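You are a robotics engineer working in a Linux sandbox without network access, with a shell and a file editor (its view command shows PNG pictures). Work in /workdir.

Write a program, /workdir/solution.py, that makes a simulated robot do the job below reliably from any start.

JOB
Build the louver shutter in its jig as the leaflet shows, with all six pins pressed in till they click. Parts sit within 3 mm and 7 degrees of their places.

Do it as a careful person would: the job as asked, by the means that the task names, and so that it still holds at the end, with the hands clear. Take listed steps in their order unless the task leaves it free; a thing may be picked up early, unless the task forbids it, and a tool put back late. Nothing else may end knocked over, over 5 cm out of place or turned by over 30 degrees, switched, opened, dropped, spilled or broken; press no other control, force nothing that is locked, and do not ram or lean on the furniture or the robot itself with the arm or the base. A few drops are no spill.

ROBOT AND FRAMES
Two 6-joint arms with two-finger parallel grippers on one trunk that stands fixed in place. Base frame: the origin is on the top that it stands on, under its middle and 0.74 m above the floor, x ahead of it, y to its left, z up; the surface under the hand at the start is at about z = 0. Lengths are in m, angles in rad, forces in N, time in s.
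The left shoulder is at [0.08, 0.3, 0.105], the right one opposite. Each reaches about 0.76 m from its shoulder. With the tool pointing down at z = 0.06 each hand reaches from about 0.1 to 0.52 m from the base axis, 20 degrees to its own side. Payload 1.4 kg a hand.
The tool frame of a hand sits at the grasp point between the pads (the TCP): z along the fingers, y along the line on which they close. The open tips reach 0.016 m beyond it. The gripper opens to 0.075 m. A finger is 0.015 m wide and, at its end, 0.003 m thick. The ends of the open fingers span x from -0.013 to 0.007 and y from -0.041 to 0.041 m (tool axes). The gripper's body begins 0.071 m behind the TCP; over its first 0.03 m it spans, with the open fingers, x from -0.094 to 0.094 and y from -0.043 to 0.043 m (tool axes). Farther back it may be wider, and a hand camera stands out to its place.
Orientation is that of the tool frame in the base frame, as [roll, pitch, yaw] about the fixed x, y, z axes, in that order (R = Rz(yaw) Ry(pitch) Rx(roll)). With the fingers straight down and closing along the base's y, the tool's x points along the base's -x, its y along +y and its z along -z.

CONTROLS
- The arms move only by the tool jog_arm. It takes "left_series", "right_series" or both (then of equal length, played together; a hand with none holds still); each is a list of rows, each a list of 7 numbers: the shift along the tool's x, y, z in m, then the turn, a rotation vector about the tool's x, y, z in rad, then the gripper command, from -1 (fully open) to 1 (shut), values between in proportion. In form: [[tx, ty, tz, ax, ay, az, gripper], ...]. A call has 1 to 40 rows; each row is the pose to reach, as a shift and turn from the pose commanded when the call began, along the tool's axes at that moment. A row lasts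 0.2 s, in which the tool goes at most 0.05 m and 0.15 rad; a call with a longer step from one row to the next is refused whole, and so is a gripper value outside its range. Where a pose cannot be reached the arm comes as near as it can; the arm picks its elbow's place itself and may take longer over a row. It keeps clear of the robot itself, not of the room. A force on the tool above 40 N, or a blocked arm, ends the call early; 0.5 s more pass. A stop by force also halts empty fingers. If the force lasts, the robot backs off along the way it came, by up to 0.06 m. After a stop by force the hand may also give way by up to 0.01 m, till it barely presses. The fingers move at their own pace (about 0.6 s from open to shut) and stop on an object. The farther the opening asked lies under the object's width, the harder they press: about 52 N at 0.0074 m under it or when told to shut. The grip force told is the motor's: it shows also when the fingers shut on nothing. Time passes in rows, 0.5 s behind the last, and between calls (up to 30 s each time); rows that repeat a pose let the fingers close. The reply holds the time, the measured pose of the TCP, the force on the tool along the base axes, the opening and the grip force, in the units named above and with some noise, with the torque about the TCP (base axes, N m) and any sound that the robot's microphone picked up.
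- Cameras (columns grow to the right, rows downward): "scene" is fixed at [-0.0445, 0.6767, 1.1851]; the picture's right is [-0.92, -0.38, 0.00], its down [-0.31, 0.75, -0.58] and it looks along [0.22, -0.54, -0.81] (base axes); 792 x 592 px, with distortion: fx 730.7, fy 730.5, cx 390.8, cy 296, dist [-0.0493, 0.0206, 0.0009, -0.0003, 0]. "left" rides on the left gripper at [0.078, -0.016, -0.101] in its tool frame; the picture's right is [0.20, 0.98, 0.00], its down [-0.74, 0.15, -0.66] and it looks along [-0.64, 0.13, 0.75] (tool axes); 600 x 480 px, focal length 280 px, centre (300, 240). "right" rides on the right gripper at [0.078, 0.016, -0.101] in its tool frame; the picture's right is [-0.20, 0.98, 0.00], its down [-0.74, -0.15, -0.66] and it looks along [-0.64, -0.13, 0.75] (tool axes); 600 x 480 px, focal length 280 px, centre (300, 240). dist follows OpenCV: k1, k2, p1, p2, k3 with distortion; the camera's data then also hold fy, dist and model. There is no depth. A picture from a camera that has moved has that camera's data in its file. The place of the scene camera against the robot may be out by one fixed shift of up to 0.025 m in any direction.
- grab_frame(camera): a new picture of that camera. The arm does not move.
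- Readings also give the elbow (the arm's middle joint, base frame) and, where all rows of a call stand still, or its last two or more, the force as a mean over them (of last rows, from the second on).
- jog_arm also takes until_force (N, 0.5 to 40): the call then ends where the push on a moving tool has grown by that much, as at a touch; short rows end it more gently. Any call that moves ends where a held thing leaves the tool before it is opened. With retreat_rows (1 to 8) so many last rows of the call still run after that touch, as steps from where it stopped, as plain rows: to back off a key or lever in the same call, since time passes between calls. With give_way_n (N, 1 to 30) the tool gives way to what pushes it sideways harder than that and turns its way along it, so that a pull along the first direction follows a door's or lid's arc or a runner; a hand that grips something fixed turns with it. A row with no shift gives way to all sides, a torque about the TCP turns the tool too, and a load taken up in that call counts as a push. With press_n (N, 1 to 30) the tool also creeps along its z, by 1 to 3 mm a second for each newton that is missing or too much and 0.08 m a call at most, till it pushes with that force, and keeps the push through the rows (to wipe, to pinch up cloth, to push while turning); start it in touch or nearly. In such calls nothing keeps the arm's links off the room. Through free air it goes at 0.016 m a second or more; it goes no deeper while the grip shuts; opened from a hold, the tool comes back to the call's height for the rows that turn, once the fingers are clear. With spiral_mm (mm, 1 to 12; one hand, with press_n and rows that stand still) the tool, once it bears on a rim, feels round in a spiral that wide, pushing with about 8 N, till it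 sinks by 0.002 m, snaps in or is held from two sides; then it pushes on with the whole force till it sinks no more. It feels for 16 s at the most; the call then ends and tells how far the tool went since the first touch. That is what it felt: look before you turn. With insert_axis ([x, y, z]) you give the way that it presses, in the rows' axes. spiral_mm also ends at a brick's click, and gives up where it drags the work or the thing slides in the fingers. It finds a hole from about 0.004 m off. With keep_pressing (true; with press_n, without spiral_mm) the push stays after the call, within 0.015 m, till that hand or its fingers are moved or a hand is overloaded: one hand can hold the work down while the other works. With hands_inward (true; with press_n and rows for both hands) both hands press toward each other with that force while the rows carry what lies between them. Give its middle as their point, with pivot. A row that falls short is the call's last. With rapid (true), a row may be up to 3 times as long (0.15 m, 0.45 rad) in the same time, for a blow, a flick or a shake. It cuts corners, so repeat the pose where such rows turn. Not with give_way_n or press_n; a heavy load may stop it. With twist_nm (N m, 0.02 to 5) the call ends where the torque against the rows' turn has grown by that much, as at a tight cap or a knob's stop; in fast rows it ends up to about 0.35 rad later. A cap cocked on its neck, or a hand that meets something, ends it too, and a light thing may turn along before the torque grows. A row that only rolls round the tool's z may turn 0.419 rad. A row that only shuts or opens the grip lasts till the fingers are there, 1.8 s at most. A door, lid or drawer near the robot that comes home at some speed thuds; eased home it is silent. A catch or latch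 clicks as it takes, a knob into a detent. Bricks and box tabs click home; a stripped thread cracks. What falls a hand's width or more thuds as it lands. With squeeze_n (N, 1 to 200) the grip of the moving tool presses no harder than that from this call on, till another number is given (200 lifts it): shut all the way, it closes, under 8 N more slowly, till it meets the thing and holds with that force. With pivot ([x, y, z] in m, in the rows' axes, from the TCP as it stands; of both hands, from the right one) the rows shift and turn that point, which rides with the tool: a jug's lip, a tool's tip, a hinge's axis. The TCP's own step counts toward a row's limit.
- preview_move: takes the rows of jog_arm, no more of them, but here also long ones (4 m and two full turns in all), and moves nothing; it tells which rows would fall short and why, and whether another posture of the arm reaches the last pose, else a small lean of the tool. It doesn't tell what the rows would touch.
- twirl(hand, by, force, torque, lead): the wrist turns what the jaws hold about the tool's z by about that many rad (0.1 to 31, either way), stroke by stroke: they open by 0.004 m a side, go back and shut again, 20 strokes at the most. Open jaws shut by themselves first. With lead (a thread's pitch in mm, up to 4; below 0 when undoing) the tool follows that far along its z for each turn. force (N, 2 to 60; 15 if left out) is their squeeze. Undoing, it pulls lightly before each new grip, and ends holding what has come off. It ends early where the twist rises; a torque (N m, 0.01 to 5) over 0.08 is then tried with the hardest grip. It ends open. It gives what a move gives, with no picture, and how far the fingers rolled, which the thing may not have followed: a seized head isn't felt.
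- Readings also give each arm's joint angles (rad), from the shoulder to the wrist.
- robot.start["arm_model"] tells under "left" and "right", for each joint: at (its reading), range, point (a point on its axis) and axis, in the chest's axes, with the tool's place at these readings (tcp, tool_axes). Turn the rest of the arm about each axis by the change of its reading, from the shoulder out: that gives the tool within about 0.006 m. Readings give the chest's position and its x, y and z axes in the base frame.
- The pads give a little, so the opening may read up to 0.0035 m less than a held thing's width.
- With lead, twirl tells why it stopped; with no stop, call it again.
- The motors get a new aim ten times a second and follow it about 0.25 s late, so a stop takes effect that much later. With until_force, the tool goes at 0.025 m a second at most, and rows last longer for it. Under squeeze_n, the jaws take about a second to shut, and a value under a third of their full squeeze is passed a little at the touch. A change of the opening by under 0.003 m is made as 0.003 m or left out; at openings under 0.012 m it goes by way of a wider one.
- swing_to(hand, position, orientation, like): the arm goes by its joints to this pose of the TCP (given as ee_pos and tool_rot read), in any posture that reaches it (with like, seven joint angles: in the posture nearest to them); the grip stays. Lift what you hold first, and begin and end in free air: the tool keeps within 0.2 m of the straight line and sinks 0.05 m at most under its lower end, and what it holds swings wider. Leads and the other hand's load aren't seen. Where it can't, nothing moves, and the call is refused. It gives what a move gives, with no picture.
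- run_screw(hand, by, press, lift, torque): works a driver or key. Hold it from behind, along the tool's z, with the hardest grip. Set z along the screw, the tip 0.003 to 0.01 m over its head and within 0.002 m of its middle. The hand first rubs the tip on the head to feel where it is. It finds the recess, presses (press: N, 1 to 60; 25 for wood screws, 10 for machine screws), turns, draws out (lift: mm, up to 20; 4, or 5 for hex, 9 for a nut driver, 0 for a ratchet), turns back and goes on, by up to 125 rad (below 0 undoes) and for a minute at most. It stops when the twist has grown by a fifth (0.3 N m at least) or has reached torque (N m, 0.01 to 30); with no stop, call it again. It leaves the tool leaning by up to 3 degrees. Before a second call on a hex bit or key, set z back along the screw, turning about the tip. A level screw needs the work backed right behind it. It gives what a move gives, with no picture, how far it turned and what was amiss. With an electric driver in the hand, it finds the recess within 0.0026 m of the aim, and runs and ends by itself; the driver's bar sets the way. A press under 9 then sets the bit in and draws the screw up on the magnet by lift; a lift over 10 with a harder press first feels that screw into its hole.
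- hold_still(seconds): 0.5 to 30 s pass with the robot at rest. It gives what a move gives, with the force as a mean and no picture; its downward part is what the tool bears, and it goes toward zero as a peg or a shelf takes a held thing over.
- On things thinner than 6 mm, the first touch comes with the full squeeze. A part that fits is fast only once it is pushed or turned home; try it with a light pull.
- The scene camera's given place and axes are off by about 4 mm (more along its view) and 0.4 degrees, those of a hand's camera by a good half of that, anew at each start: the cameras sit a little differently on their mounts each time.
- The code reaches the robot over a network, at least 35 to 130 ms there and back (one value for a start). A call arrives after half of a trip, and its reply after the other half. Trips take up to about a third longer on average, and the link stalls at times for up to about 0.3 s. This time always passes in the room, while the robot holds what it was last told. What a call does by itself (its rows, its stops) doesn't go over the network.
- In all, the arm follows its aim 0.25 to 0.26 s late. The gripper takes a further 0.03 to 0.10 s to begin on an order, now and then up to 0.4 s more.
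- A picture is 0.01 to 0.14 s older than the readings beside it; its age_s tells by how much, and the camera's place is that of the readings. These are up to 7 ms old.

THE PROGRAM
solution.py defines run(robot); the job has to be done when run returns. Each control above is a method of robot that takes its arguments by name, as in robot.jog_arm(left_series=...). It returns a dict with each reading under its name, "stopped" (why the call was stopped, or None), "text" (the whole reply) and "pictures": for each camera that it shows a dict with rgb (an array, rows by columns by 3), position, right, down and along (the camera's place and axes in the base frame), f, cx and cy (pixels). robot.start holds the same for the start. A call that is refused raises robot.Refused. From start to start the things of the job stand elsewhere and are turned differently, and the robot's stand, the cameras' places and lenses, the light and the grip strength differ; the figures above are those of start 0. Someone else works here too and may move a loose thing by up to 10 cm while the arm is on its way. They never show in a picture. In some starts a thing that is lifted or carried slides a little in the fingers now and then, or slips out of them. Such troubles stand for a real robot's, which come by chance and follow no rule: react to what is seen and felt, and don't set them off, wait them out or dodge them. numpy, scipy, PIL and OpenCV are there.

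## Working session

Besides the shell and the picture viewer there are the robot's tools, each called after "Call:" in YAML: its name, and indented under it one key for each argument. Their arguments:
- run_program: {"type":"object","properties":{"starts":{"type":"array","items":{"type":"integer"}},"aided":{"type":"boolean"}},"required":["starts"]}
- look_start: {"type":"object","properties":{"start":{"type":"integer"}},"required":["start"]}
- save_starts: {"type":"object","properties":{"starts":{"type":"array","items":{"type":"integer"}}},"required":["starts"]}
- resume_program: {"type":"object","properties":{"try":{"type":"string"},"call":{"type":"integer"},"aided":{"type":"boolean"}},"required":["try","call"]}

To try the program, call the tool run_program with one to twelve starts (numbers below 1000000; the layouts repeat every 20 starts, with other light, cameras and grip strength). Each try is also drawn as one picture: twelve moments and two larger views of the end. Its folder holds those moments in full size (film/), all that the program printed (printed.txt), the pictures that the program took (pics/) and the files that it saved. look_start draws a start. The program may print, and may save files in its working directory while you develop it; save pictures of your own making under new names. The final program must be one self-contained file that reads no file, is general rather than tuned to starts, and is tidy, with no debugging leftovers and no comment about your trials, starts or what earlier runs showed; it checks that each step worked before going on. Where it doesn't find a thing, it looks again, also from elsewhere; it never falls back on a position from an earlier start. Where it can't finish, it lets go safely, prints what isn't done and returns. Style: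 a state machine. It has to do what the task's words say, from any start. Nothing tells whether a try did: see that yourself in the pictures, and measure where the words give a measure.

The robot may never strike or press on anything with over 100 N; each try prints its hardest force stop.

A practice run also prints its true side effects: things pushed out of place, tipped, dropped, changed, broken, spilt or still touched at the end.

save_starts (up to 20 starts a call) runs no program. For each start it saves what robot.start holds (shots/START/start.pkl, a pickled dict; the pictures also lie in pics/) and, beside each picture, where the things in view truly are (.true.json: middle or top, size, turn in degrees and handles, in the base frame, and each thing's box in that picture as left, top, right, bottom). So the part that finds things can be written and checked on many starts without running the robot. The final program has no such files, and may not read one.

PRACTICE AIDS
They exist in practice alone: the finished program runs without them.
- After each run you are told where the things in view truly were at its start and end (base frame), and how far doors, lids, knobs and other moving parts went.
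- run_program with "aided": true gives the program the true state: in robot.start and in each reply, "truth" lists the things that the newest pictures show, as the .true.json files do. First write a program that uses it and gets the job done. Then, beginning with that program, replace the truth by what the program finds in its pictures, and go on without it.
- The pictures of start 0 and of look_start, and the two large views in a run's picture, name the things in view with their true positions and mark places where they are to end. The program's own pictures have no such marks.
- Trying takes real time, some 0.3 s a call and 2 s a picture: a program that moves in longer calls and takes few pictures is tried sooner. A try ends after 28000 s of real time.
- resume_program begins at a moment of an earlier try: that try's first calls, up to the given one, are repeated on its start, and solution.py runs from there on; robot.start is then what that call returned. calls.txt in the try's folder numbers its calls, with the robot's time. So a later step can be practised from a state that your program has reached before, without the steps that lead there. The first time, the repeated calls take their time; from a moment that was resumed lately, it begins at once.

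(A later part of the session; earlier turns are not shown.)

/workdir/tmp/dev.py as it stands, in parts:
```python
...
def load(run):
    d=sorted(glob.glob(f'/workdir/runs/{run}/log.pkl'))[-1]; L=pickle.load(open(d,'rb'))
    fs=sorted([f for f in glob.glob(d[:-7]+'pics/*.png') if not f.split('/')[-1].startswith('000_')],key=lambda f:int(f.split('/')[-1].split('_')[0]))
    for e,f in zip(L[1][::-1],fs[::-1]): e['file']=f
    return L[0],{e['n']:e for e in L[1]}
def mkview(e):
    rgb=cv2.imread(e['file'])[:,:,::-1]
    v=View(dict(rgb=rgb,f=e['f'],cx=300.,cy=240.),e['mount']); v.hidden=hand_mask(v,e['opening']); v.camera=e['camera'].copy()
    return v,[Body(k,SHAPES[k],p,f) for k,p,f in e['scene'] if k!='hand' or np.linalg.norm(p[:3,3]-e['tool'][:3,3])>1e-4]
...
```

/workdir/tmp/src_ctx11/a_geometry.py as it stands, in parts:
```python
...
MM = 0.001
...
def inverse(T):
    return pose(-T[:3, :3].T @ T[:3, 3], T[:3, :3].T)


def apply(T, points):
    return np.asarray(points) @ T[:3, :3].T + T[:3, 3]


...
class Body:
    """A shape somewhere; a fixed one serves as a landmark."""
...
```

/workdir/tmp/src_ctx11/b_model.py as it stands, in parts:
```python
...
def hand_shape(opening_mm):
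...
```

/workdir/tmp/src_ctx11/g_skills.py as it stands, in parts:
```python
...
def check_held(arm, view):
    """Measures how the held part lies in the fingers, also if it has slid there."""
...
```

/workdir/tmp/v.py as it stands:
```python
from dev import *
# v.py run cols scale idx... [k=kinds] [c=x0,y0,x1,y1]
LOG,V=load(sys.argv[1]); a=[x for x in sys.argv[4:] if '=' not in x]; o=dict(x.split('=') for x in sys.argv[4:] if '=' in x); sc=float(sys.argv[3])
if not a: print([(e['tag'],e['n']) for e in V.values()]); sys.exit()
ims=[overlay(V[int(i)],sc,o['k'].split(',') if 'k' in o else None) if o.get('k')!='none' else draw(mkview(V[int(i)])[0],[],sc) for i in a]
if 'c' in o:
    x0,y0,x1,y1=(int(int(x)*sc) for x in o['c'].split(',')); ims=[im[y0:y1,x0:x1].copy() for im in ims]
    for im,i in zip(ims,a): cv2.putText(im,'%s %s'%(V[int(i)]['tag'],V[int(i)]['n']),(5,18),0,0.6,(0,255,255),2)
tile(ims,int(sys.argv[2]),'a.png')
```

View /workdir/tmp/a.png

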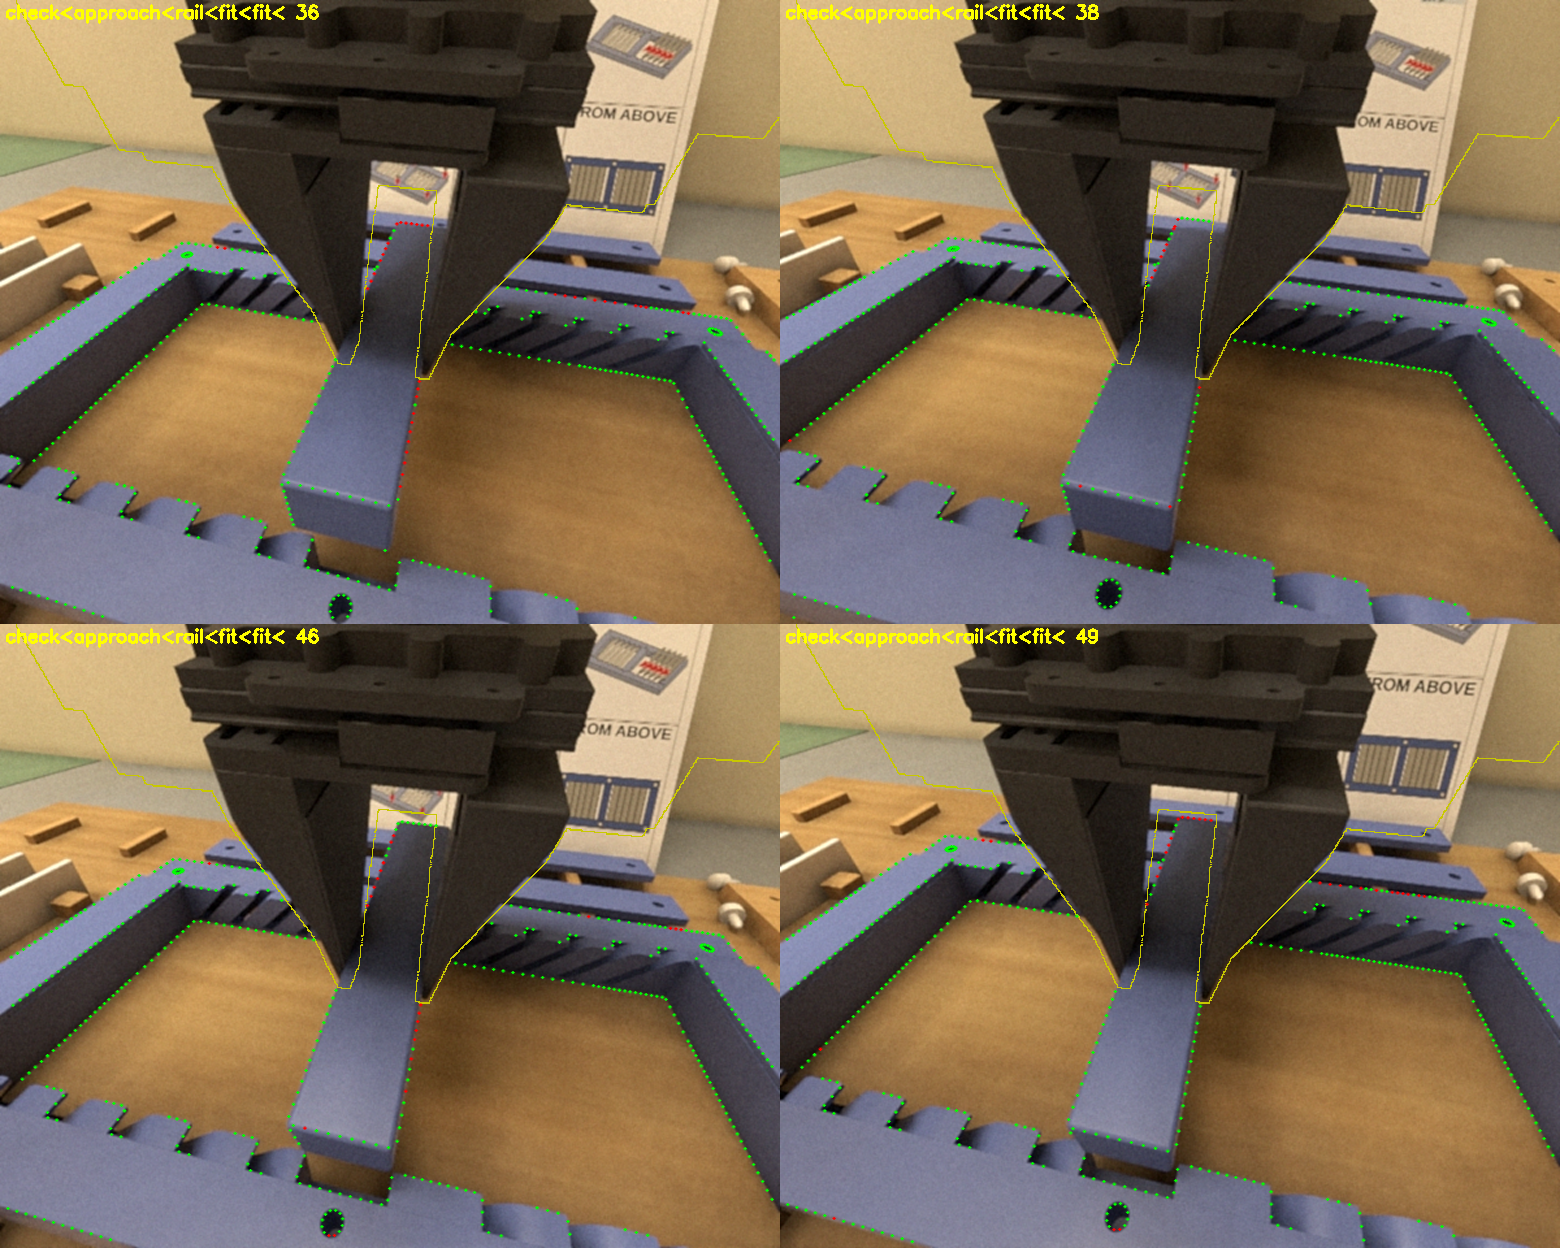

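```bash
cd /workdir; diff tmp/src_ctx10/c_vision.py src/c_vision.py; sed -n 1,290p src/c_vision.py
```

```text
117,118c117,124
<     clear = (reach[0] > distance - 2.5 * MM) & ((material[1] == own) | (reach[1] > distance + 3 * MM))
<     clear &= (reach[2] > distance - 10 * MM) | (material[2] == own)
---
>     clear = reach[0] > distance - 2.5 * MM
>     runs = np.abs(directions @ bodies[0].pose[:3, :3]).argmax(1)                # along its length, its width or its height
>     if not bodies[0].fixed:
>         line.worth[runs > 0] = 3 if bodies[0].shape is SLAT else 1.5
>         line.worth[extras[:, 0] > 0] = 2.5
>     if bodies[0].aloft and bodies[0].shape is SLAT:         # where the shading changes on its bevels depends on the light
>         clear, line.worth = (clear | (material[0] == own)) & (~crease | (runs == 1)), np.array([0.4, 3, 1])[runs]
>     clear &= ((material[1] == own) | (reach[1] > distance + 3 * MM)) & ((reach[2] > distance - 10 * MM) | (material[2] == own))
125c131
<         line.either = (~crease | (np.abs(directions @ bodies[0].pose[:3, 0]) < 0.5)) & ((material[2] == own) | (material[2] == GREY) | (reach[2] > 0.35) | crease)
---
>         line.either = (~crease | (runs > 0)) & ((material[2] == own) | (material[2] == GREY) | (reach[2] > 0.35) | crease)
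127,129d132
<     if not bodies[0].fixed:
<         line.worth[np.abs(directions @ bodies[0].pose[:3, 0]) < 0.5] = 3 if bodies[0].shape is SLAT else 1.5
<         line.worth[extras[:, 0] > 0] = 2.5
175c178
< def best_guess(strength, motion, covariance, start, random):
---
> def best_guess(strength, worth, motion, covariance, random):
182,183c185
<     best = np.linalg.solve(root, start)[None]
<     scale = 1.3
---
>     best, scale = np.zeros((1, 6)), 1.3
191c193
<         score = table[np.arange(len(some)), cells].mean(1) - 0.004 * np.sum(trials ** 2, 1)
---
>         score = table[np.arange(len(some)), cells] @ worth[some] / worth[some].sum() - 0.004 * np.sum(trials ** 2, 1)
237c239
<         delta = best_guess(strength, motion, covariance / (1 + 15 * stage), np.zeros(6), random) if searching else np.zeros(6)
---
>         delta = best_guess(strength, line.worth, motion, covariance / (1 + 15 * stage), random) if searching else np.zeros(6)


# ---------------------------------------------------------------- pictures

class View:
    """A picture with the pose of its camera and the mask of what the own hand hides."""

    def __init__(self, picture, camera, hidden=None):
        self.rgb = picture["rgb"].astype(np.float32)
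        self.focal, self.centre = picture["f"], np.array([picture["cx"], picture["cy"]])
        self.size = np.array(self.rgb.shape[1::-1])
        self.camera, self.oriented = camera, False
        self.hidden = np.zeros(self.rgb.shape[:2], bool) if hidden is None else hidden

    @property
    def eye(self):
        return self.camera[:3, 3]

    def project(self, points):
        q = (np.asarray(points) - self.eye) @ self.camera[:3, :3]
        return q[..., :2] / np.maximum(q[..., 2:], 1e-3) * self.focal + self.centre

    def rays(self, pixels):
        q = (np.asarray(pixels) - self.centre) / self.focal
        return unit(np.concatenate([q, np.ones_like(q[..., :1])], -1) @ self.camera[:3, :3].T)

    def on_level(self, pixels, height):
        rays = self.rays(pixels)
        return self.eye + rays * (height - self.eye[2]) / np.minimum(rays[..., 2:], -1e-3)

    def shows(self, pixels, border=4):
        inside = np.all((pixels >= border) & (pixels < self.size - 1 - border), axis=-1)
        cells = np.clip(pixels + 0.5, 0, self.size - 1).astype(int)
        return inside & ~self.hidden[cells[..., 1], cells[..., 0]]

    def sample(self, image, pixels):
        grid = np.asarray(pixels, np.float32)
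        return cv2.remap(image, grid[..., 0], grid[..., 1], cv2.INTER_LINEAR, borderMode=cv2.BORDER_REPLICATE)

    def motion_of(self, points, normals, pivot):
        """Pixels that points travel along picture normals for a shift, and a turn about pivot."""
        q = (points - self.eye) @ self.camera[:3, :3]
        slope = np.c_[normals, -np.sum(normals * q[:, :2], 1) / q[:, 2]] * self.focal / q[:, 2:]
        slope = slope @ self.camera[:3, :3].T
        return np.c_[slope, np.cross(points - pivot, slope)]


def crossing(low, high, rate):
    a, b = low[:, None] * rate, high[:, None] * rate
    return np.minimum(a, b).max(0), np.maximum(a, b).min(0)


def cast(eye, rays, bodies):
    """Range and material of what each ray meets first; the table is behind everything."""
    reach = np.where(rays[:, 2] < -1e-3, -eye[2] / np.minimum(rays[:, 2], -1e-3), 9.0)
    material = np.full(len(rays), GREY)
    for body in bodies:
        origin = (eye - body.pose[:3, 3]) @ body.pose[:3, :3]
        local = rays @ body.pose[:3, :3]
        rate = (1 / np.where(np.abs(local) < 1e-9, 1e-9, local)).T
        boxes = body.shape.boxes - origin
        enter, leave = crossing(boxes.min((0, 1)), boxes.max((0, 1)), rate)
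        near = np.flatnonzero((enter < leave) & (leave > 0) & (enter < reach))
        rate = rate[:, near]
        for low, high in boxes if len(near) else ():
            enter, leave = crossing(low, high, rate)
            hit = (enter < leave) & (enter > 0) & (enter < reach[near])
            reach[near[hit]], material[near[hit]] = enter[hit], body.shape.material
    return reach, material


class Outline:
    """Edge points that a view should show: where, which way is across, and what changes there.

    bluer and brighter tell the sign of the change along the normal (0: not known); where either
    is set, any change will do. The few points on a plank's ends and holes are worth more than the rest."""

    def __init__(self, view, points, directions, inward):
        self.points, self.pixels = points, view.project(points)
        along = unit(view.project(points + 1e-4 * directions) - self.pixels)
        self.normals = np.c_[-along[:, 1], along[:, 0]]
        side = np.sum((view.project(points + 1e-4 * inward) - self.pixels) * self.normals, 1)
        self.normals[side > 0] *= -1
        self.bluer, self.brighter = np.zeros(len(points)), -np.ones(len(points))
        self.either, self.worth = np.zeros(len(points), bool), np.ones(len(points))

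    def keep(self, chosen):
        for name, value in vars(self).items():
            setattr(self, name, value[chosen])
        return self


def outline_of(view, bodies, scene):
    """The edges of the bodies that the scene and the hand leave in sight."""
    rows = np.concatenate([np.concatenate([apply(b.pose, b.shape.edges[:, :1]), b.shape.edges[:, 1:4] @ b.pose[:3, :3].T,
                                           b.shape.edges[:, 4:]], 1) for b in bodies])
    own, rounding = np.repeat([(b.shape.material, b.shape.rounding) for b in bodies], [len(b.shape.edges) for b in bodies], 0).T
    points, directions, first, second, extras = rows.transpose(1, 0, 2)
    sight = unit(view.eye - points)
    facing = np.c_[np.sum(first * sight, 1), np.sum(second * sight, 1)]
    pixels = view.project(points)
    spacing = np.linalg.norm(view.project(points + extras[:, 2:] * directions) - pixels, axis=1)
    stride = np.ceil(np.where(extras[:, 2] < 2 * MM, 1.5, 4) / np.maximum(spacing, 0.1))
    chosen = np.flatnonzero((facing.max(1) > np.where(own == CREAM, 0.03, 0.1)) & view.shows(pixels) & (extras[:, 1] % stride == 0) & (spacing > 0.7))
    points, directions, first, second, extras, facing, own = (
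        a[chosen] for a in (points, directions, first, second, extras, facing, own))
    crease = facing.min(1) > (0.045 if bodies[0].shape is STRIP else 0)         # a thin side seen edge-on doesn't show
    swap = np.where(crease, second[:, 2] > first[:, 2], facing[:, 1] > facing[:, 0]) & (extras[:, 0] == 0)
    face, other = np.where(swap[:, None], second, first), np.where(swap[:, None], first, second)
    across = unit(np.cross(directions, sight[chosen]))
    bulge = np.where(crease[:, None], unit(first + second), across * np.sign(np.sum(across * (first + second), 1, keepdims=True)))
    points = points + (rounding[chosen] * (extras[:, 0] == 0))[:, None] * (bulge - first - second)
    line = Outline(view, points, directions, -other)
    probes = np.concatenate([line.pixels + step * line.normals for step in (0, -2, 2)])
    reach, material = (a.reshape(3, -1) for a in cast(view.eye, view.rays(probes), scene))
    distance = np.linalg.norm(points - view.eye, axis=1)
    clear = reach[0] > distance - 2.5 * MM
    runs = np.abs(directions @ bodies[0].pose[:3, :3]).argmax(1)                # along its length, its width or its height
    if not bodies[0].fixed:
        line.worth[runs > 0] = 3 if bodies[0].shape is SLAT else 1.5
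        line.worth[extras[:, 0] > 0] = 2.5
    if bodies[0].aloft and bodies[0].shape is SLAT:         # where the shading changes on its bevels depends on the light
        clear, line.worth = (clear | (material[0] == own)) & (~crease | (runs == 1)), np.array([0.4, 3, 1])[runs]
    clear &= ((material[1] == own) | (reach[1] > distance + 3 * MM)) & ((reach[2] > distance - 10 * MM) | (material[2] == own))
    line.bluer = np.where(crease | (extras[:, 0] > 0), 0, np.sign(material[2] - own))
    lit = face[:, 2] - np.where(crease, other[:, 2], 0) > 0.3
    pale = (own == CREAM) & (material[2] == GREY)
    line.bluer[pale] = 0
    line.brighter = np.where((line.bluer == 0) | (own == CREAM), -1.0, 0.0)
    if bodies[0].aloft:
        line.either = (~crease | (runs > 0)) & ((material[2] == own) | (material[2] == GREY) | (reach[2] > 0.35) | crease)
        lit &= face[:, 2] > 0.85
    covered = (extras[:, 0] > 0) & (material[2] == CREAM) & (own != CREAM)
    covered |= clearance(points + 2 * MM * (face - other), [body for body in scene if body.kind == "strip"]) < 0
    return line.keep(clear & ~covered & ((line.bluer != 0) | lit | (pale & ~crease) | line.either))


def silhouette_of(view, body, scene):
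    """The outer contour of a turned part, as far as it is in sight."""
    hulls = [apply(body.pose, hull) for hull in body.shape.hulls]
    flat = [view.project(hull).astype(np.float32) for hull in hulls]
    orders = [cv2.convexHull(pixels, returnPoints=False)[:, 0] for pixels in flat]
    rows = []
    for k, (hull, pixels, order) in enumerate(zip(hulls, flat, orders)):
        loop, other = np.r_[order, order[0]], flat[1 - k][orders[1 - k]]
        run = np.r_[0, np.cumsum(np.linalg.norm(np.diff(pixels[loop], axis=0), axis=1))]
        stops = np.linspace(0, run[-1], int(np.clip(run[-1] / 2, 12, 60)), endpoint=False)
        here, ahead, behind = (np.transpose([np.interp(stops + step, run, c, period=run[-1]) for c in hull[loop].T]) for step in (0, 1, -1))
        outside = [cv2.pointPolygonTest(other, tuple(pixel), True) < -1 for pixel in view.project(here)]
        rows.append(np.stack([here, unit(ahead - behind), unit(hull.mean(0) - here)], 1)[outside])
    line = Outline(view, *np.concatenate(rows).transpose(1, 0, 2))
    probes = np.concatenate([line.pixels, line.pixels + 2 * line.normals])
    reach, material = (a.reshape(2, -1) for a in cast(view.eye, view.rays(probes), scene))
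    line.bluer = np.sign(material[1] - CREAM)
    line.either[:] = body.aloft
    return line.keep(view.shows(line.pixels) & (reach[0] > np.linalg.norm(line.points - view.eye, axis=1) - 3 * MM))


def edge_peaks(view, line, reach):
    """Strength and exact place of every fitting edge within reach across each outline point."""
    steps = np.arange(-reach - 2, reach + 3)
    across = line.pixels[:, None] + steps[:, None] * line.normals[:, None]
    along = np.c_[line.normals[:, 1], -line.normals[:, 0]][:, None]
    colour = sum(view.sample(view.rgb, across + s * along) for s in (-1.2, 0, 1.2)) / 3
    change = colour[:, 2:] - colour[:, :-2]
    size = np.linalg.norm(change, axis=2)
    tone = np.log(colour + 8)
    tone = tone[:, 2:] - tone[:, :-2]
    blue, bright = tone[..., 2] - tone[..., 0], tone.mean(2)
    fits = np.maximum(1.5 * blue * line.bluer[:, None], bright * line.brighter[:, None])
    fits[line.either] = np.maximum(1.5 * np.abs(blue), np.abs(bright))[line.either] - 0.01
    before, here, after = size[:, :-2], size[:, 1:-1], size[:, 2:]
    fits = np.maximum(fits[:, 1:-1] - 0.025, 0)
    strength = fits / (fits + 0.08) * (here >= before) * (here > after) * view.shows(across[:, 2:-2], 1)
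    return strength, steps[2:-2] + 0.5 * (before - after) / np.minimum(before - 2 * here + after, -1e-6)


def best_guess(strength, worth, motion, covariance, random):
    """The motion within the covariance that brings most outline points onto edges."""
    reach = strength.shape[1] // 2
    some = random.permutation(len(strength))[:350]
    root = np.linalg.cholesky(covariance + 1e-14 * np.eye(6))
    slopes = motion[some] @ root
    width = np.sqrt(np.mean(np.sum(slopes ** 2, 1)))
    best, scale = np.zeros((1, 6)), 1.3
    while True:
        blur = max(0.3 * width * scale, 0.9)
        table = maximum_filter1d(strength[some], 1 + 2 * int(blur / 2), axis=1)
        table = np.minimum(gaussian_filter1d(table, blur, axis=1) * 2.5 * blur / (1 + 2 * int(blur / 2)), 1)
        table = np.pad(table, ((0, 0), (1, 1)))
        trials = np.concatenate([best, best[random.integers(len(best), size=2500)] + scale * random.normal(size=(2500, 6))])
        cells = np.clip(np.rint(trials @ slopes.T) + reach + 1, 0, 2 * reach + 2).astype(int)
        score = table[np.arange(len(some)), cells] @ worth[some] / worth[some].sum() - 0.004 * np.sum(trials ** 2, 1)
        best = trials[np.argsort(-score)[:25]]
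        if width * scale < 1.5:
            return root @ best[0]
        scale *= 0.55


def settle_on(strength, offsets, motion, covariance, bias, delta):
    """Robust least squares from a guess; gives the motion, its information and the points' weights."""
    prior = np.linalg.inv(covariance)
    rows = np.arange(len(strength))
    for width in (2.0, 1.5, 1.0, 0.8, 0.8):
        liking = strength * np.exp(-0.5 * ((offsets - (motion @ delta)[:, None]) / (1.5 * width)) ** 2)
        chosen = liking.argmax(1)
        found = offsets[rows, chosen]
        weight = strength[rows, chosen] / (1 + ((found - motion @ delta) / width) ** 2) ** 2
        information = motion.T @ (motion * weight[:, None])
        delta = np.linalg.solve(information + prior, motion.T @ (weight * found) - prior @ bias)
    return delta, information, weight


class Match:
    """Result of laying an outline on a picture."""

    def __init__(self, motion=None, information=None, weight=np.zeros(0), line=None):
        self.motion = np.eye(4) if motion is None else motion
        self.information = np.zeros((6, 6)) if information is None else information
        self.weight, self.line = weight, line
        self.count = int(np.sum(weight > 0.15))
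        self.share = self.count / max(len(weight), 1)
        self.merit = -np.inf if line is None else line.worth @ (np.minimum(weight / 0.25, 2) - 1)


def align(view, trace, covariance, pivot):
    """The rigid motion that brings an outline onto the picture; trace(motion) draws the outline."""
    random = np.random.default_rng(0)
    total, match = np.zeros(6), Match()
    for stage in range(3):
        line = trace(about(pivot, total))
        if len(line.points) < 6:
            return Match()
        motion = view.motion_of(line.points, line.normals, pivot + total[:3])
        width = np.percentile(np.sqrt(np.sum(motion @ covariance * motion, 1)), 85)
        searching = stage == 0 or stage == 1 and width > 8
        reach = int(np.clip(3 * width / (1 + 3 * stage), 5, 70)) if searching else 4
        strength, offsets = edge_peaks(view, line, reach)
        delta = best_guess(strength, line.worth, motion, covariance / (1 + 15 * stage), random) if searching else np.zeros(6)
        delta, information, weight = settle_on(strength, offsets, motion, covariance, total, delta)
        total = np.r_[total[:3] + delta[:3], turn_of(turn(delta[3:]) @ turn(total[3:]))]
        match = Match(about(pivot, total), information, weight, line)
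    return match


def moved(bodies, motion):
    copies = [copy(body) for body in bodies]
    for body in copies:
        body.pose = motion @ body.pose
    return copies


def locate_camera(view, landmarks, others, carried, covariance):
    """Corrects the view's camera by the landmarks; what is carried rides with the camera."""
    start, eye = view.camera, view.eye.copy()

    def trace(motion):
        view.camera = inverse(motion) @ start
        line = outline_of(view, landmarks, landmarks + others + moved(carried, inverse(motion)))
        line.points = apply(motion, line.points)
        view.camera = start
        return line

    match = align(view, trace, covariance, eye)
    view.camera = inverse(match.motion) @ start
    return match


def locate_body(view, body, others, covariance, pivot=None):
    """Finds a body near its believed pose; the match's motion takes it to where it is."""
    def search(start, covariance):
        def trace(motion):
            shown = moved([body], motion @ start)
            return silhouette_of(view, shown[0], others) if body.shape.hulls else outline_of(view, shown, shown + others)

        match = align(view, trace, covariance, apply(start, body.pose[:3, 3] if pivot is None else pivot))
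        match.motion = match.motion @ start
        return match

    length = np.r_[body.pose[:3, 0], 0, 0, 0]
    doubt = np.sqrt(length @ covariance @ length)
    if body.shape.hulls or doubt < 3 * MM:
        return search(np.eye(4), covariance)
    # Long edges look alike all along, so places along a plank's length are tried one by one.
    lead = covariance @ length / doubt
    covariance = covariance - np.outer(lead, lead) + np.outer(length, length) * (2.5 * MM) ** 2
    steps = np.linspace(-2.2, 2.2, 1 + 2 * int(np.ceil(2.2 * doubt / 0.006)))
    matches = [search(pose(step * doubt * length[:3]), covariance) for step in steps]
    return matches[np.argmax([match.merit - step ** 2 for match, step in zip(matches, steps)])]
```

```bash
cd /workdir/tmp; cat hb.py; cat hs.py; cat dev.py
```

```text
# held slat benchmark: hb.py part nparts [perturb]
from dev import *
rng=np.random.default_rng(1)
class A: pass
class G: spot='sides'
def params(T):   # slat in tool: along, depth, tilt
    best=max((T@H for H in HALF_TURNS),key=lambda M:-M[0,0]-M[2,2])
    return best
def groups(run):
    V=load(run)[1]; out=[]; cur=[]
    for n,e in V.items():
        held=0.002<e['opening']<0.0052 and any(k=='slat' and np.linalg.norm(p[:3,3]-e['tool'][:3,3])<0.06 for k,p,_ in e['scene'])
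        if held and cur and cur[-1]['h']==e['h'] and not e['tag'].startswith('pick'): cur.append(e)
        elif held:
            if cur: out.append(cur)
            cur=[e]
        elif cur and e['h']==cur[-1]['h']: out.append(cur); cur=[]
    return out+[cur]*bool(cur)
SKIP=set(); REF=pickle.load(open('href.pkl','rb')) if glob.glob('href.pkl') else {}
def cases(runs):
    for run in runs:
        for g in groups(run):
            Ts=[]
            for e in g:
                p=min((p for k,p,_ in e['scene'] if k=='slat'),key=lambda p:np.linalg.norm(p[:3,3]-e['tool'][:3,3])); Ts.append(params(inverse(e['tool'])@p))
            ref=Ts[0] if g[0]['tag'].startswith('pick') or len(g)<3 else Ts[np.argmin([sum(np.abs(md(gap(a,b))).sum() for b in Ts) for a in Ts])]
            if len(g)>6 or (run,g[0]['n']) in SKIP: continue
            if (run,g[0]['n']) in REF: ref=REF[run,g[0]['n']]
            for i,e in enumerate(g): yield run,dict(e,first=g[0]['n']),ref
def setup(e,ref):
    v,S=mkview(e); st=min((b for b in S if b.kind=='slat'),key=lambda b:np.linalg.norm(b.pose[:3,3]-e['tool'][:3,3])); st.aloft=True
    a=A(); a.tool=e['tool']; a.held=st; a.hand=Body('hand',hand_shape(4),e['tool']); a.scene=S+[a.hand]; a.play=1.3; a.hold=lambda b,h:None; a.grip=G
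    st.pose=e['tool']@ref
    return v,S,st,a
def ends(p0,p):
    d=apply(inverse(p0)@p,np.outer((76,-76),X)*MM)/MM
    return np.array([d[:,0].mean(),d[0,2],d[1,2]])
RUNS=[d.split('/')[-1] for d in sorted(glob.glob('/workdir/runs/026_*')+glob.glob('/workdir/runs/023_start2[0346]')+glob.glob('/workdir/runs/023_start34'))]
if __name__=='__main__':
    k,m=int(sys.argv[1]),int(sys.argv[2]); per=len(sys.argv)>3; rows=[]
    lb=locate_body; last=[]
    def locate_body(*a,**kw): last.append(lb(*a,**kw)); return last[-1]
    import dev; dev.locate_body=locate_body
    for run,e,ref in cases(RUNS[k::m]):
        v,S,st,a=setup(e,ref); p0=st.pose; last.clear()
        ok=check_held(a,v); p1=st.pose; r=dict(key=(run,e['first']),T=inverse(e['tool'])@p1,run=run[4:],n=e['n'],h=e['h'][0],tag=e['tag'][:10],ok=ok,d=ends(p0,p1),m=[(x.count,round(x.share,2),round(x.merit)) for x in last])
        if per:
            sl=np.r_[rng.normal()*4*MM*p0[:3,0]+rng.normal()*0.7*MM*p0[:3,2],rng.normal()*3.5*DEG*p0[:3,1]]
            st.pose=about(apply(e['tool'],10*MM*Z),sl)@p1; a.play=1.3; r['p']=ends(p1,st.pose); last.clear(); r['ok2']=check_held(a,v); r['e']=ends(p1,st.pose); r['m2']=[(x.count,round(x.share,2),round(x.merit)) for x in last]
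        rows.append(r)
    pickle.dump(rows,open('hb%d.pkl'%k,'wb'))
import pickle,numpy as np,sys
np.set_printoptions(precision=1,suppress=True,linewidth=200)
R=sum((pickle.load(open('hb%d.pkl'%k,'rb')) for k in (0,1)),[])
for key in sorted({(r['h'],r['tag']) for r in R}):
    S=[r for r in R if (r['h'],r['tag'])==key]; D=np.array([r['d'] for r in S]); sh=np.array([r['m'][0][1] for r in S])
    s='%s %-10s n=%3d fail %2d mean %s sd %s big %2d share p5/50 %.2f %.2f'%(*key,len(S),sum(not r['ok'] for r in S),D.mean(0),D.std(0),(np.abs(D)>(2.5,3,4)).any(1).sum(),*np.percentile(sh,(5,50)))
    if 'e' in S[0]:
        E=np.array([r['e'] for r in S]); s+=' | fail %2d rms %s big %d'%(sum(not r['ok2'] for r in S),np.sqrt((E**2).mean(0)),(np.abs(E)>(2.5,3,4)).any(1).sum())
    print(s)
if len(sys.argv)>1:
    for r in R:
        if sys.argv[1]=='u' and (not r['ok'] or (np.abs(r['d'])>(2.5,3,4)).any()): print(r['run'],r['n'],r['h'],r['tag'],r['ok'],r['d'],r['m'])
        if sys.argv[1]=='p' and (not r['ok2'] or (np.abs(r['e'])>(2.5,3,4)).any()): print(r['run'],r['n'],r['h'],r['tag'],r['ok2'],r['p'],r['e'],r['m'],r['m2'])
import sys,glob,pickle,time
sys.path[:0]=['/workdir/src','/workdir/tmp']
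for f in sorted(glob.glob('/workdir/src/[a-y]_*.py')): exec(compile(open(f).read(),f,'exec'))
np.set_printoptions(precision=3,suppress=True,linewidth=200)
def draw(view,lines,sc=2):
    im=cv2.resize(view.rgb[:,:,::-1].astype(np.uint8),None,fx=sc,fy=sc,interpolation=cv2.INTER_CUBIC)
    e=cv2.resize(cv2.morphologyEx(view.hidden.astype(np.uint8),cv2.MORPH_GRADIENT,np.ones((2,2))),None,fx=sc,fy=sc); im[e>0]=(0,200,200)
    for m in lines:
        if m.line is None: continue
        for p,w in zip(m.line.pixels,m.weight):
            cv2.circle(im,tuple(int(v) for v in ((p+.5)*sc-.5)*8),8,(0,255,0) if w>0.15 else (0,0,255),-1,cv2.LINE_AA,3)
    return im[::-1,::-1].copy()
def tile(ims,cols,out):
    ims=list(ims)
    while len(ims)%cols: ims.append(np.zeros_like(ims[0]))
    cv2.imwrite(out,np.vstack([np.hstack(ims[i:i+cols]) for i in range(0,len(ims),cols)]))
SHAPES=dict(pin=PIN,hand=hand_shape(15),wall=WALL,jig=jig_shape(),frame=frame_shape(),leaflet=LEAFLET,rail=RAIL,slat=SLAT,strip=STRIP)
def load(run):
    d=sorted(glob.glob(f'/workdir/runs/{run}/log.pkl'))[-1]; L=pickle.load(open(d,'rb'))
    fs=sorted([f for f in glob.glob(d[:-7]+'pics/*.png') if not f.split('/')[-1].startswith('000_')],key=lambda f:int(f.split('/')[-1].split('_')[0]))
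    for e,f in zip(L[1][::-1],fs[::-1]): e['file']=f
    return L[0],{e['n']:e for e in L[1]}
def mkview(e):
    rgb=cv2.imread(e['file'])[:,:,::-1]
    v=View(dict(rgb=rgb,f=e['f'],cx=300.,cy=240.),e['mount']); v.hidden=hand_mask(v,e['opening']); v.camera=e['camera'].copy()
    return v,[Body(k,SHAPES[k],p,f) for k,p,f in e['scene'] if k!='hand' or np.linalg.norm(p[:3,3]-e['tool'][:3,3])>1e-4]
def overlay(e,sc=1.5,kinds=None):
    v,S=mkview(e); B=[b for b in S if len(b.shape.edges) and (kinds is None or b.kind in kinds)]
    w=copy(v); w.hidden=v.hidden&False; ms=[]
    if B:
        line=outline_of(v,B,S)
        if len(line.points): ms=[Match(line=line,weight=edge_peaks(v,line,1)[0].max(1))]
    im=draw(v,ms,sc)
    for b in S:
        if b.kind=='pin' and w.shows(v.project(b.pose[:3,3])) and (b.pose[:3,3]-v.eye)@v.camera[:3,2]>0.02:
            for p in silhouette_of(w,b,[]).pixels[::2]: cv2.circle(im,tuple(int(x) for x in ((v.size-1-p+.5)*sc-.5)*8),5,(255,0,255),-1,cv2.LINE_AA,3)
    cv2.putText(im,'%s %s'%(e['tag'],e['n']),(5,18),0,0.6,(0,255,255),2); return im
def md(g): return np.asarray(g) * np.r_[[1e3] * 3, [1 / DEG] * 3]
```

```bash
cd /workdir/tmp; export OMP_NUM_THREADS=1; cat > rb.py <<'E'
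# held rail benchmark
from dev import *
import dev,sys
if len(sys.argv)>1 and sys.argv[1]=='old':
    exec(compile(open('src_ctx10/c_vision.py').read(),'old','exec'),vars(dev))
class A: pass
class G: spot='sides'
rows=[]
for d in sorted(glob.glob('/workdir/runs/02[367]_*')):
    run=d.split('/')[-1]
    try: V=load(run)[1]
    except Exception: continue
    g=[e for n,e in V.items() if n<60 and 0.025<e['opening']<0.029][:3]
    if len(g)<3: continue
    e=g[0]; prev=V[max(n for n in V if n<e['n'])]
    T=inverse(e['tool'])@next(p for k,p,_ in e['scene'] if k=='rail'); T0=T; out=[]; play=0.5
    for e in g[1:]:
        v,S=mkview(e); st=next(b for b in S if b.kind=='rail'); st.aloft=True
        a=A(); a.tool=e['tool']; a.held=st; a.hand=Body('hand',hand_shape(27),e['tool']); a.scene=S+[a.hand]; a.play=play; a.hold=lambda b,h:None; a.grip=G
        st.pose=e['tool']@T; ok=dev.check_held(a,v); T=inverse(e['tool'])@st.pose
        ends=np.outer((76,-76),X)*MM; p0,p1=apply(T0,ends),apply(T,ends); o=np.argsort(-p0[:,0]); dd=(p1-p0)[o]/MM
        out.append(np.r_[dd[0],dd[1,1:]])
    rows.append(out); print(run[:3],run[9:],np.round(out[0],1),np.round(out[1],1), np.round(apply(T0,ends)[o].ravel()/MM,1))
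R=np.array(rows); print(R.mean(0),R.std(0))
E
python rb.py old > rb_old.txt & python rb.py > rb_new.txt; wait; paste <(cut -c1-66 rb_old.txt | sed 's/\] \[ *[0-9]*\.[0-9]*.\{0,8\}$/]/') <(cut -c7- rb_new.txt)
```

```text
023 20 [-0.   0.  -0.1 -0.2 -0.1] [ 0.1 -0.3 -0.8 -0.3 -0.2]	 [-0.   0.  -0.1 -0.2 -0.1] [ 0.1 -0.3 -0.8 -0.3 -0.2] [ 60.3  -0.2   5.1 -88.8  -0.2  35.1]
023 21 [ 0.   0.1  0.3 -0.2  0.2] [ 0.2  0.1  1.3 -0.3 -3.1]	 [ 0.   0.1  0.3 -0.2  0.2] [ 0.2  0.1  1.3 -0.3 -3.1] [ 60.1  -0.5   3.9 -88.8  -0.4  34.2]
023 23 [ 0.   0.1  0.2 -0.1  0.1] [ 0.1 -0.1 -0.2 -0.3 -1.2]	 [ 0.   0.1  0.2 -0.1  0.1] [ 0.1 -0.1 -0.2 -0.3 -1.2] [ 60.3  -0.6   4.1 -88.6  -0.3  34.6]
023 24 [ 0.   0.1  0.2 -0.2 -1. ] [ 0.1 -0.  -0.2 -0.3 -0.8]	 [ 0.   0.1  0.2 -0.2 -1. ] [ 0.1 -0.  -0.2 -0.3 -0.8] [ 61.1  -0.9   8.6 -90.   -0.   24.5]
023 25 [ 0.1  0.3  0.8 -0.1 -0.1] [ 0.   0.3  0.9 -0.1 -0.4]	 [ 0.1  0.3  0.8 -0.1 -0.1] [-0.   0.4  1.2 -0.1 -0.3] [ 61.5  -0.    9.7 -89.8  -0.2  24.4]
023 26 [ 0.3  0.1  1.  -0.3 -2.7] [ 0.1 -0.  -0.1 -0.3 -0.8]	 [ 0.3  0.1  1.  -0.3 -2.7] [ 0.3  0.1  0.9 -0.7 -4.4] [ 60.6  -0.7   8.4 -90.6  -0.2  24.6]
023 27 [-0.1  0.1 -1.5 -0.5  3. ] [ 0.  -0.1 -2.1 -0.7  2.8]	 [-0.1  0.1 -1.5 -0.5  3. ] [ 0.  -0.1 -2.1 -0.7  2.8] [ 60.5  -0.5   3.7 -88.3  -0.3  34.6]
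023 28 [-0.3  0.8  2.4  0.   0.6] [-0.2  0.9  2.5  0.1  0.9]	 [-0.  -0.2 -0.9 -0.   0.2] [ 0.2 -0.4 -0.1 -0.1 -3.5] [ 60.1  -0.    6.1 -88.9  -0.3  36.1]
023 30 [ 0.1  0.  -0.  -0.4 -1.5] [ 0.1 -0.1 -0.4 -0.4 -1.1]	 [ 0.1  0.  -0.  -0.4 -1.5] [ 0.1 -0.  -0.4 -0.4 -1.1] [ 60.6  -0.5   6.8 -90.4  -0.3  24.1]
023 33 [ 0.   0.1  0.2 -0.   0.1] [0.1 0.  0.1 0.  0.7]	 [ 0.   0.1  0.2 -0.   0.1] [0.1 0.  0.1 0.  0.7] [ 59.8  -0.4   4.3 -89.    0.2  35.3]
023 34 [ 0.4  0.1  0.8 -0.2 -2.4] [ 0.4  0.1  0.7 -0.6 -4.1]	 [ 0.4  0.2  0.8 -0.2 -2.4] [ 0.4  0.1  0.7 -0.6 -4.1] [ 60.8  -0.6   8.5 -90.3  -0.4  25. ]
023 38 [ 0.1  0.   0.  -0.1 -0.4] [ 0.1 -0.1 -0.3 -0.2 -1. ]	 [ 0.1  0.   0.  -0.1 -0.4] [ 0.1 -0.1 -0.3 -0.2 -1. ] [ 60.9  -0.8   7.3 -90.3  -0.3  23.6]
026 22 [ 0.4  0.1  0.9 -0.4 -2.6] [ 0.4  0.1  0.8 -0.7 -3.7]	 [ 0.4  0.1  0.9 -0.4 -2.6] [ 0.4  0.1  0.8 -0.7 -3.7] [ 60.9  -0.5   8.2 -90.2  -0.3  24.4]
026 29 [ 0.   0.1  0.3 -0.1  0.1] [-0.2 -0.1 -0.7  0.2  2.3]	 [ 0.   0.1  0.3 -0.1  0.1] [-0.2 -0.1 -0.7  0.2  2.3] [ 60.9  -0.8   3.6 -88.1   0.   34. ]
026 31 [ 0.1 -0.   0.  -0.1 -0.1] [ 0.  -0.1 -0.  -0.1  0.1]	 [ 0.1 -0.   0.  -0.1 -0.1] [ 0.  -0.1 -0.  -0.1  0.1] [ 61.1  -0.3   5.7 -88.1  -0.3  35. ]
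026 32 [-0.   0.1 -0.1 -0.2 -0.1] [ 0.  -0.8 -2.7 -0.1  1.2]	 [-0.   0.1 -0.1 -0.2 -0.1] [ 0.5 -0.7 -0.7 -0.4 -5.5] [ 60.2  -0.4   7.3 -89.   -0.1  36.3]
026 35 [ 0.1  0.   0.  -0.1 -0.3] [ 0.1 -0.  -0.2 -0.2 -0.5]	 [ 0.1  0.   0.  -0.1 -0.3] [ 0.1 -0.  -0.2 -0.2 -0.5] [ 61.1  -0.8   7.7 -89.9  -0.1  25. ]
026 36 [ 0.3 -0.5 -1.6 -0.5 -2.1] [ 0.3 -0.5 -1.8 -0.9 -1.9]	 [ 0.3 -0.5 -1.6 -0.5 -2.1] [ 0.4 -0.5 -1.7 -1.1 -3.8] [ 60.2  -0.5   4.5 -88.7   0.2  34.8]
026 37 [ 0.1 -0.2 -0.5  0.   0. ] [ 0.1 -0.3 -0.9 -0.2 -0.6]	 [ 0.1 -0.2 -0.5  0.   0. ] [ 0.1 -0.3 -0.9 -0.2 -0.6] [ 61.   -0.9   6.5 -88.2  -0.1  35.5]
026 39 [ 0.1  0.  -0.  -0.2 -0.3] [ 0.1 -0.  -0.2 -0.3 -0.8]	 [ 0.1  0.  -0.  -0.2 -0.3] [ 0.1 -0.  -0.2 -0.3 -0.8] [ 61.6  -0.8   7.  -89.4  -0.2  24.5]
026 40 [ 0.1 -0.2 -0.4 -0.2 -0.5] [ 0.2 -0.4 -1.  -0.4 -0.7]	 [ 0.1 -0.2 -0.4 -0.2 -0.5] [ 0.1 -0.5 -2.1 -0.4  0.4] [ 60.9  -0.6   5.9 -88.1  -0.1  36.4]
026 45 [ 0.2  0.3  1.  -0.4 -2.1] [ 0.3  0.3  1.1 -0.7 -2.8]	 [ 0.2  0.2  1.  -0.4 -2.1] [ 0.3  0.3  1.1 -0.7 -2.8] [ 61.6  -0.2  11.3 -89.6  -0.5  26.5]
026 46 [ 0.1 -0.1 -0.2 -0.2 -0.6] [ 0.2 -0.2 -0.7 -0.4 -1.3]	 [ 0.1 -0.1 -0.2 -0.2 -0.6] [ 0.2 -0.2 -0.7 -0.4 -1.3] [ 61.9  -0.6   8.1 -89.2  -0.5  24.2]
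026 53 [ 0.1  0.   0.  -0.2 -0.2] [ 0.3 -0.4 -1.4 -0.7 -3.8]	 [ 0.1  0.   0.  -0.2 -0.2] [ 0.3 -0.4 -1.3 -0.7 -3.8] [ 59.3  -0.3   2.8 -89.7  -0.5  33.2]
027 41 [ 0.   0.1  0.1 -0.2  0. ] [ 0.1 -0.  -0.1 -0.6 -2.1]	 [ 0.   0.1  0.1 -0.2  0. ] [ 0.1 -0.  -0.1 -0.6 -2.1] [ 59.9  -0.5   1.9 -89.1  -0.5  32.1]
027 42 [ 0.1  0.1  0.1 -0.1 -0.2] [ 0.1  0.1 -0.1 -0.2 -0.7]	 [ 0.1  0.1  0.1 -0.1 -0.2] [ 0.1  0.1 -0.1 -0.2 -0.7] [ 61.2  -0.5   8.7 -90.   -0.3  24.6]
027 43 [ 0.1 -0.1 -0.2 -0.  -0.1] [ 0.2 -0.3 -1.  -0.6 -3. ]	 [ 0.1 -0.1 -0.2 -0.  -0.1] [ 0.2 -0.3 -1.  -0.6 -3. ] [ 60.6  -0.8   3.9 -88.4  -0.1  34.3]
027 44 [ 0.1  0.  -0.  -0.1 -0.5] [ 0.2 -0.2 -0.8 -0.5 -2.4]	 [ 0.1  0.  -0.  -0.1 -0.5] [ 0.2 -0.2 -0.8 -0.5 -2.4] [ 62.3  -0.9   9.4 -88.9  -0.2  24.5]
027 47 [-0.   0.2 -2.  -0.2  6.2] [-0.   0.2 -2.2 -0.6  5.4]	 [-0.   0.2 -2.  -0.2  6.2] [-0.   0.2 -2.2 -0.6  5.4] [ 60.8  -0.4   3.8 -88.2  -0.2  33.9]
027 48 [ 0.2  0.1  0.6 -0.1 -1.4] [-0.2 -0.1 -0.9  0.4  2.4]	 [ 0.2  0.1  0.5 -0.  -1.4] [-0.1 -0.1 -0.9  0.3  1.9] [ 60.   -0.1   5.3 -88.9   0.   35.7]
027 49 [-0.   0.   0.1 -0.1  0.1] [-0.1 -0.1 -0.8  0.1  1.6]	 [-0.   0.   0.1 -0.1  0.1] [-0.1 -0.1 -0.8  0.1  1.6] [ 59.6  -0.6   3.2 -89.4  -0.3  33.5]
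027 50 [ 0.1  0.  -0.  -0.2 -0.3] [ 0.2 -0.2 -0.8 -0.6 -2.1]	 [ 0.1  0.  -0.  -0.2 -0.3] [ 0.2 -0.2 -0.8 -0.6 -2.1] [ 61.6  -0.8   9.2 -89.5  -0.3  25.1]
027 51 [ 0.   0.1  0.2 -0.2 -0. ] [ 0.2 -0.2 -0.8 -0.7 -3. ]	 [ 0.   0.1  0.2 -0.2 -0. ] [ 0.3 -0.3 -0.9 -0.7 -3. ] [ 59.9  -0.5   2.9 -89.   -0.4  33.6]
027 52 [ 0.1 -0.  -0.5 -0.2 -0. ] [-0.2  0.4  0.6  0.3  3.1]	 [ 0.1 -0.1 -0.5 -0.2 -0. ] [-0.2  0.4  0.7  0.3  3.1] [ 59.5  -0.6   1.6 -89.2   0.5  32.7]
027 56 [ 0.2  0.3  0.7 -0.2 -1. ] [ 0.  -0.1 -1.   0.1  1.4]	 [ 0.2  0.3  0.7 -0.2 -1. ] [ 0.  -0.1 -0.9  0.   1. ] [ 60.2  -0.3   2.8 -88.7   0.2  33.6]
027 57 [ 0.  -0.  -0.3 -0.1  0.2] [ 0.1 -0.3 -0.9 -0.1  0.4]	 [ 0.  -0.  -0.3 -0.1  0.2] [ 0.1 -0.3 -0.9 -0.1  0.4] [ 60.3  -0.1   4.  -88.7  -0.2  34.4]
[[ 0.082  0.071  0.065 -0.187 -0.274]	89  0.04  -0.027 -0.187 -0.285]
 [ 0.107 -0.067 -0.42  -0.305 -0.544]] [[0.122 0.188 0.756 0.125 1	38 -0.1   -0.43  -0.339 -0.997]] [[0.109 0.143 0.659 0.124 1.506]
 [0.148 0.278 1.017 0.318 2.121]]	2 0.243 0.885 0.324 2.379]]
```

```bash
cd /workdir/tmp; export OMP_NUM_THREADS=1; rm -f a.png; python v.py 027_start47 2 1.3 196 199 204 317 k=slat,frame,rail; cat j3.py
```

```text
import re,glob
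import numpy as np
np.set_printoptions(precision=1,suppress=True)
rows=[]; s=0.7071
for d in sorted(glob.glob('/workdir/runs/02[2356]_*')):
    L=open(d+'/log.txt').read().split('\n'); cur=None
    for l in L:
        if re.search(r' FIT .* slat',l): cur=dict(run=d[-11:],n=l.split()[0],job=l.split()[-1],p=[],out=None,k=None); rows.append(cur)
        if cur is None: continue
        m=re.match(r'(\d+)\s+r push<slat.* miss \[(.*)\] F \[(.*)\]',l)
        if m: g=np.array(m[2].split(),float); cur['p'].append((g[0],s*(g[1]+g[2]),s*(g[2]-g[1]),np.linalg.norm(np.array(m[3].split(),float))))
        if 'slat held' in l and cur['p']: cur['k']=len(cur['p'])-1
        if ' RECOVER ' in l: cur['out']=' '.join(l.split()[6:]); cur=None
        elif ' PRESS ' in l: cur['out']='press'; cur=None
        elif ' FETCH ' in l or ' SEARCH' in l: cur['out']='ok'; cur=None
ok=[r for r in rows if r['out']=='ok' and r['k'] is not None]
A=np.array([r['p'][r['k']] for r in ok]); print(len(rows),len(ok)); print(np.percentile(A,(0,1,10,50,90,99,100),axis=0))
for r in rows:
    if r['p'] and (r['out']!='ok' or r['k'] is not None and abs(r['p'][r['k']][1])>3.2 or abs(r['p'][-1][1])>3.2): print(r['run'],r['n'],r['job'],r['out'],r['k'],*[np.array(p) for p in r['p']])
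```

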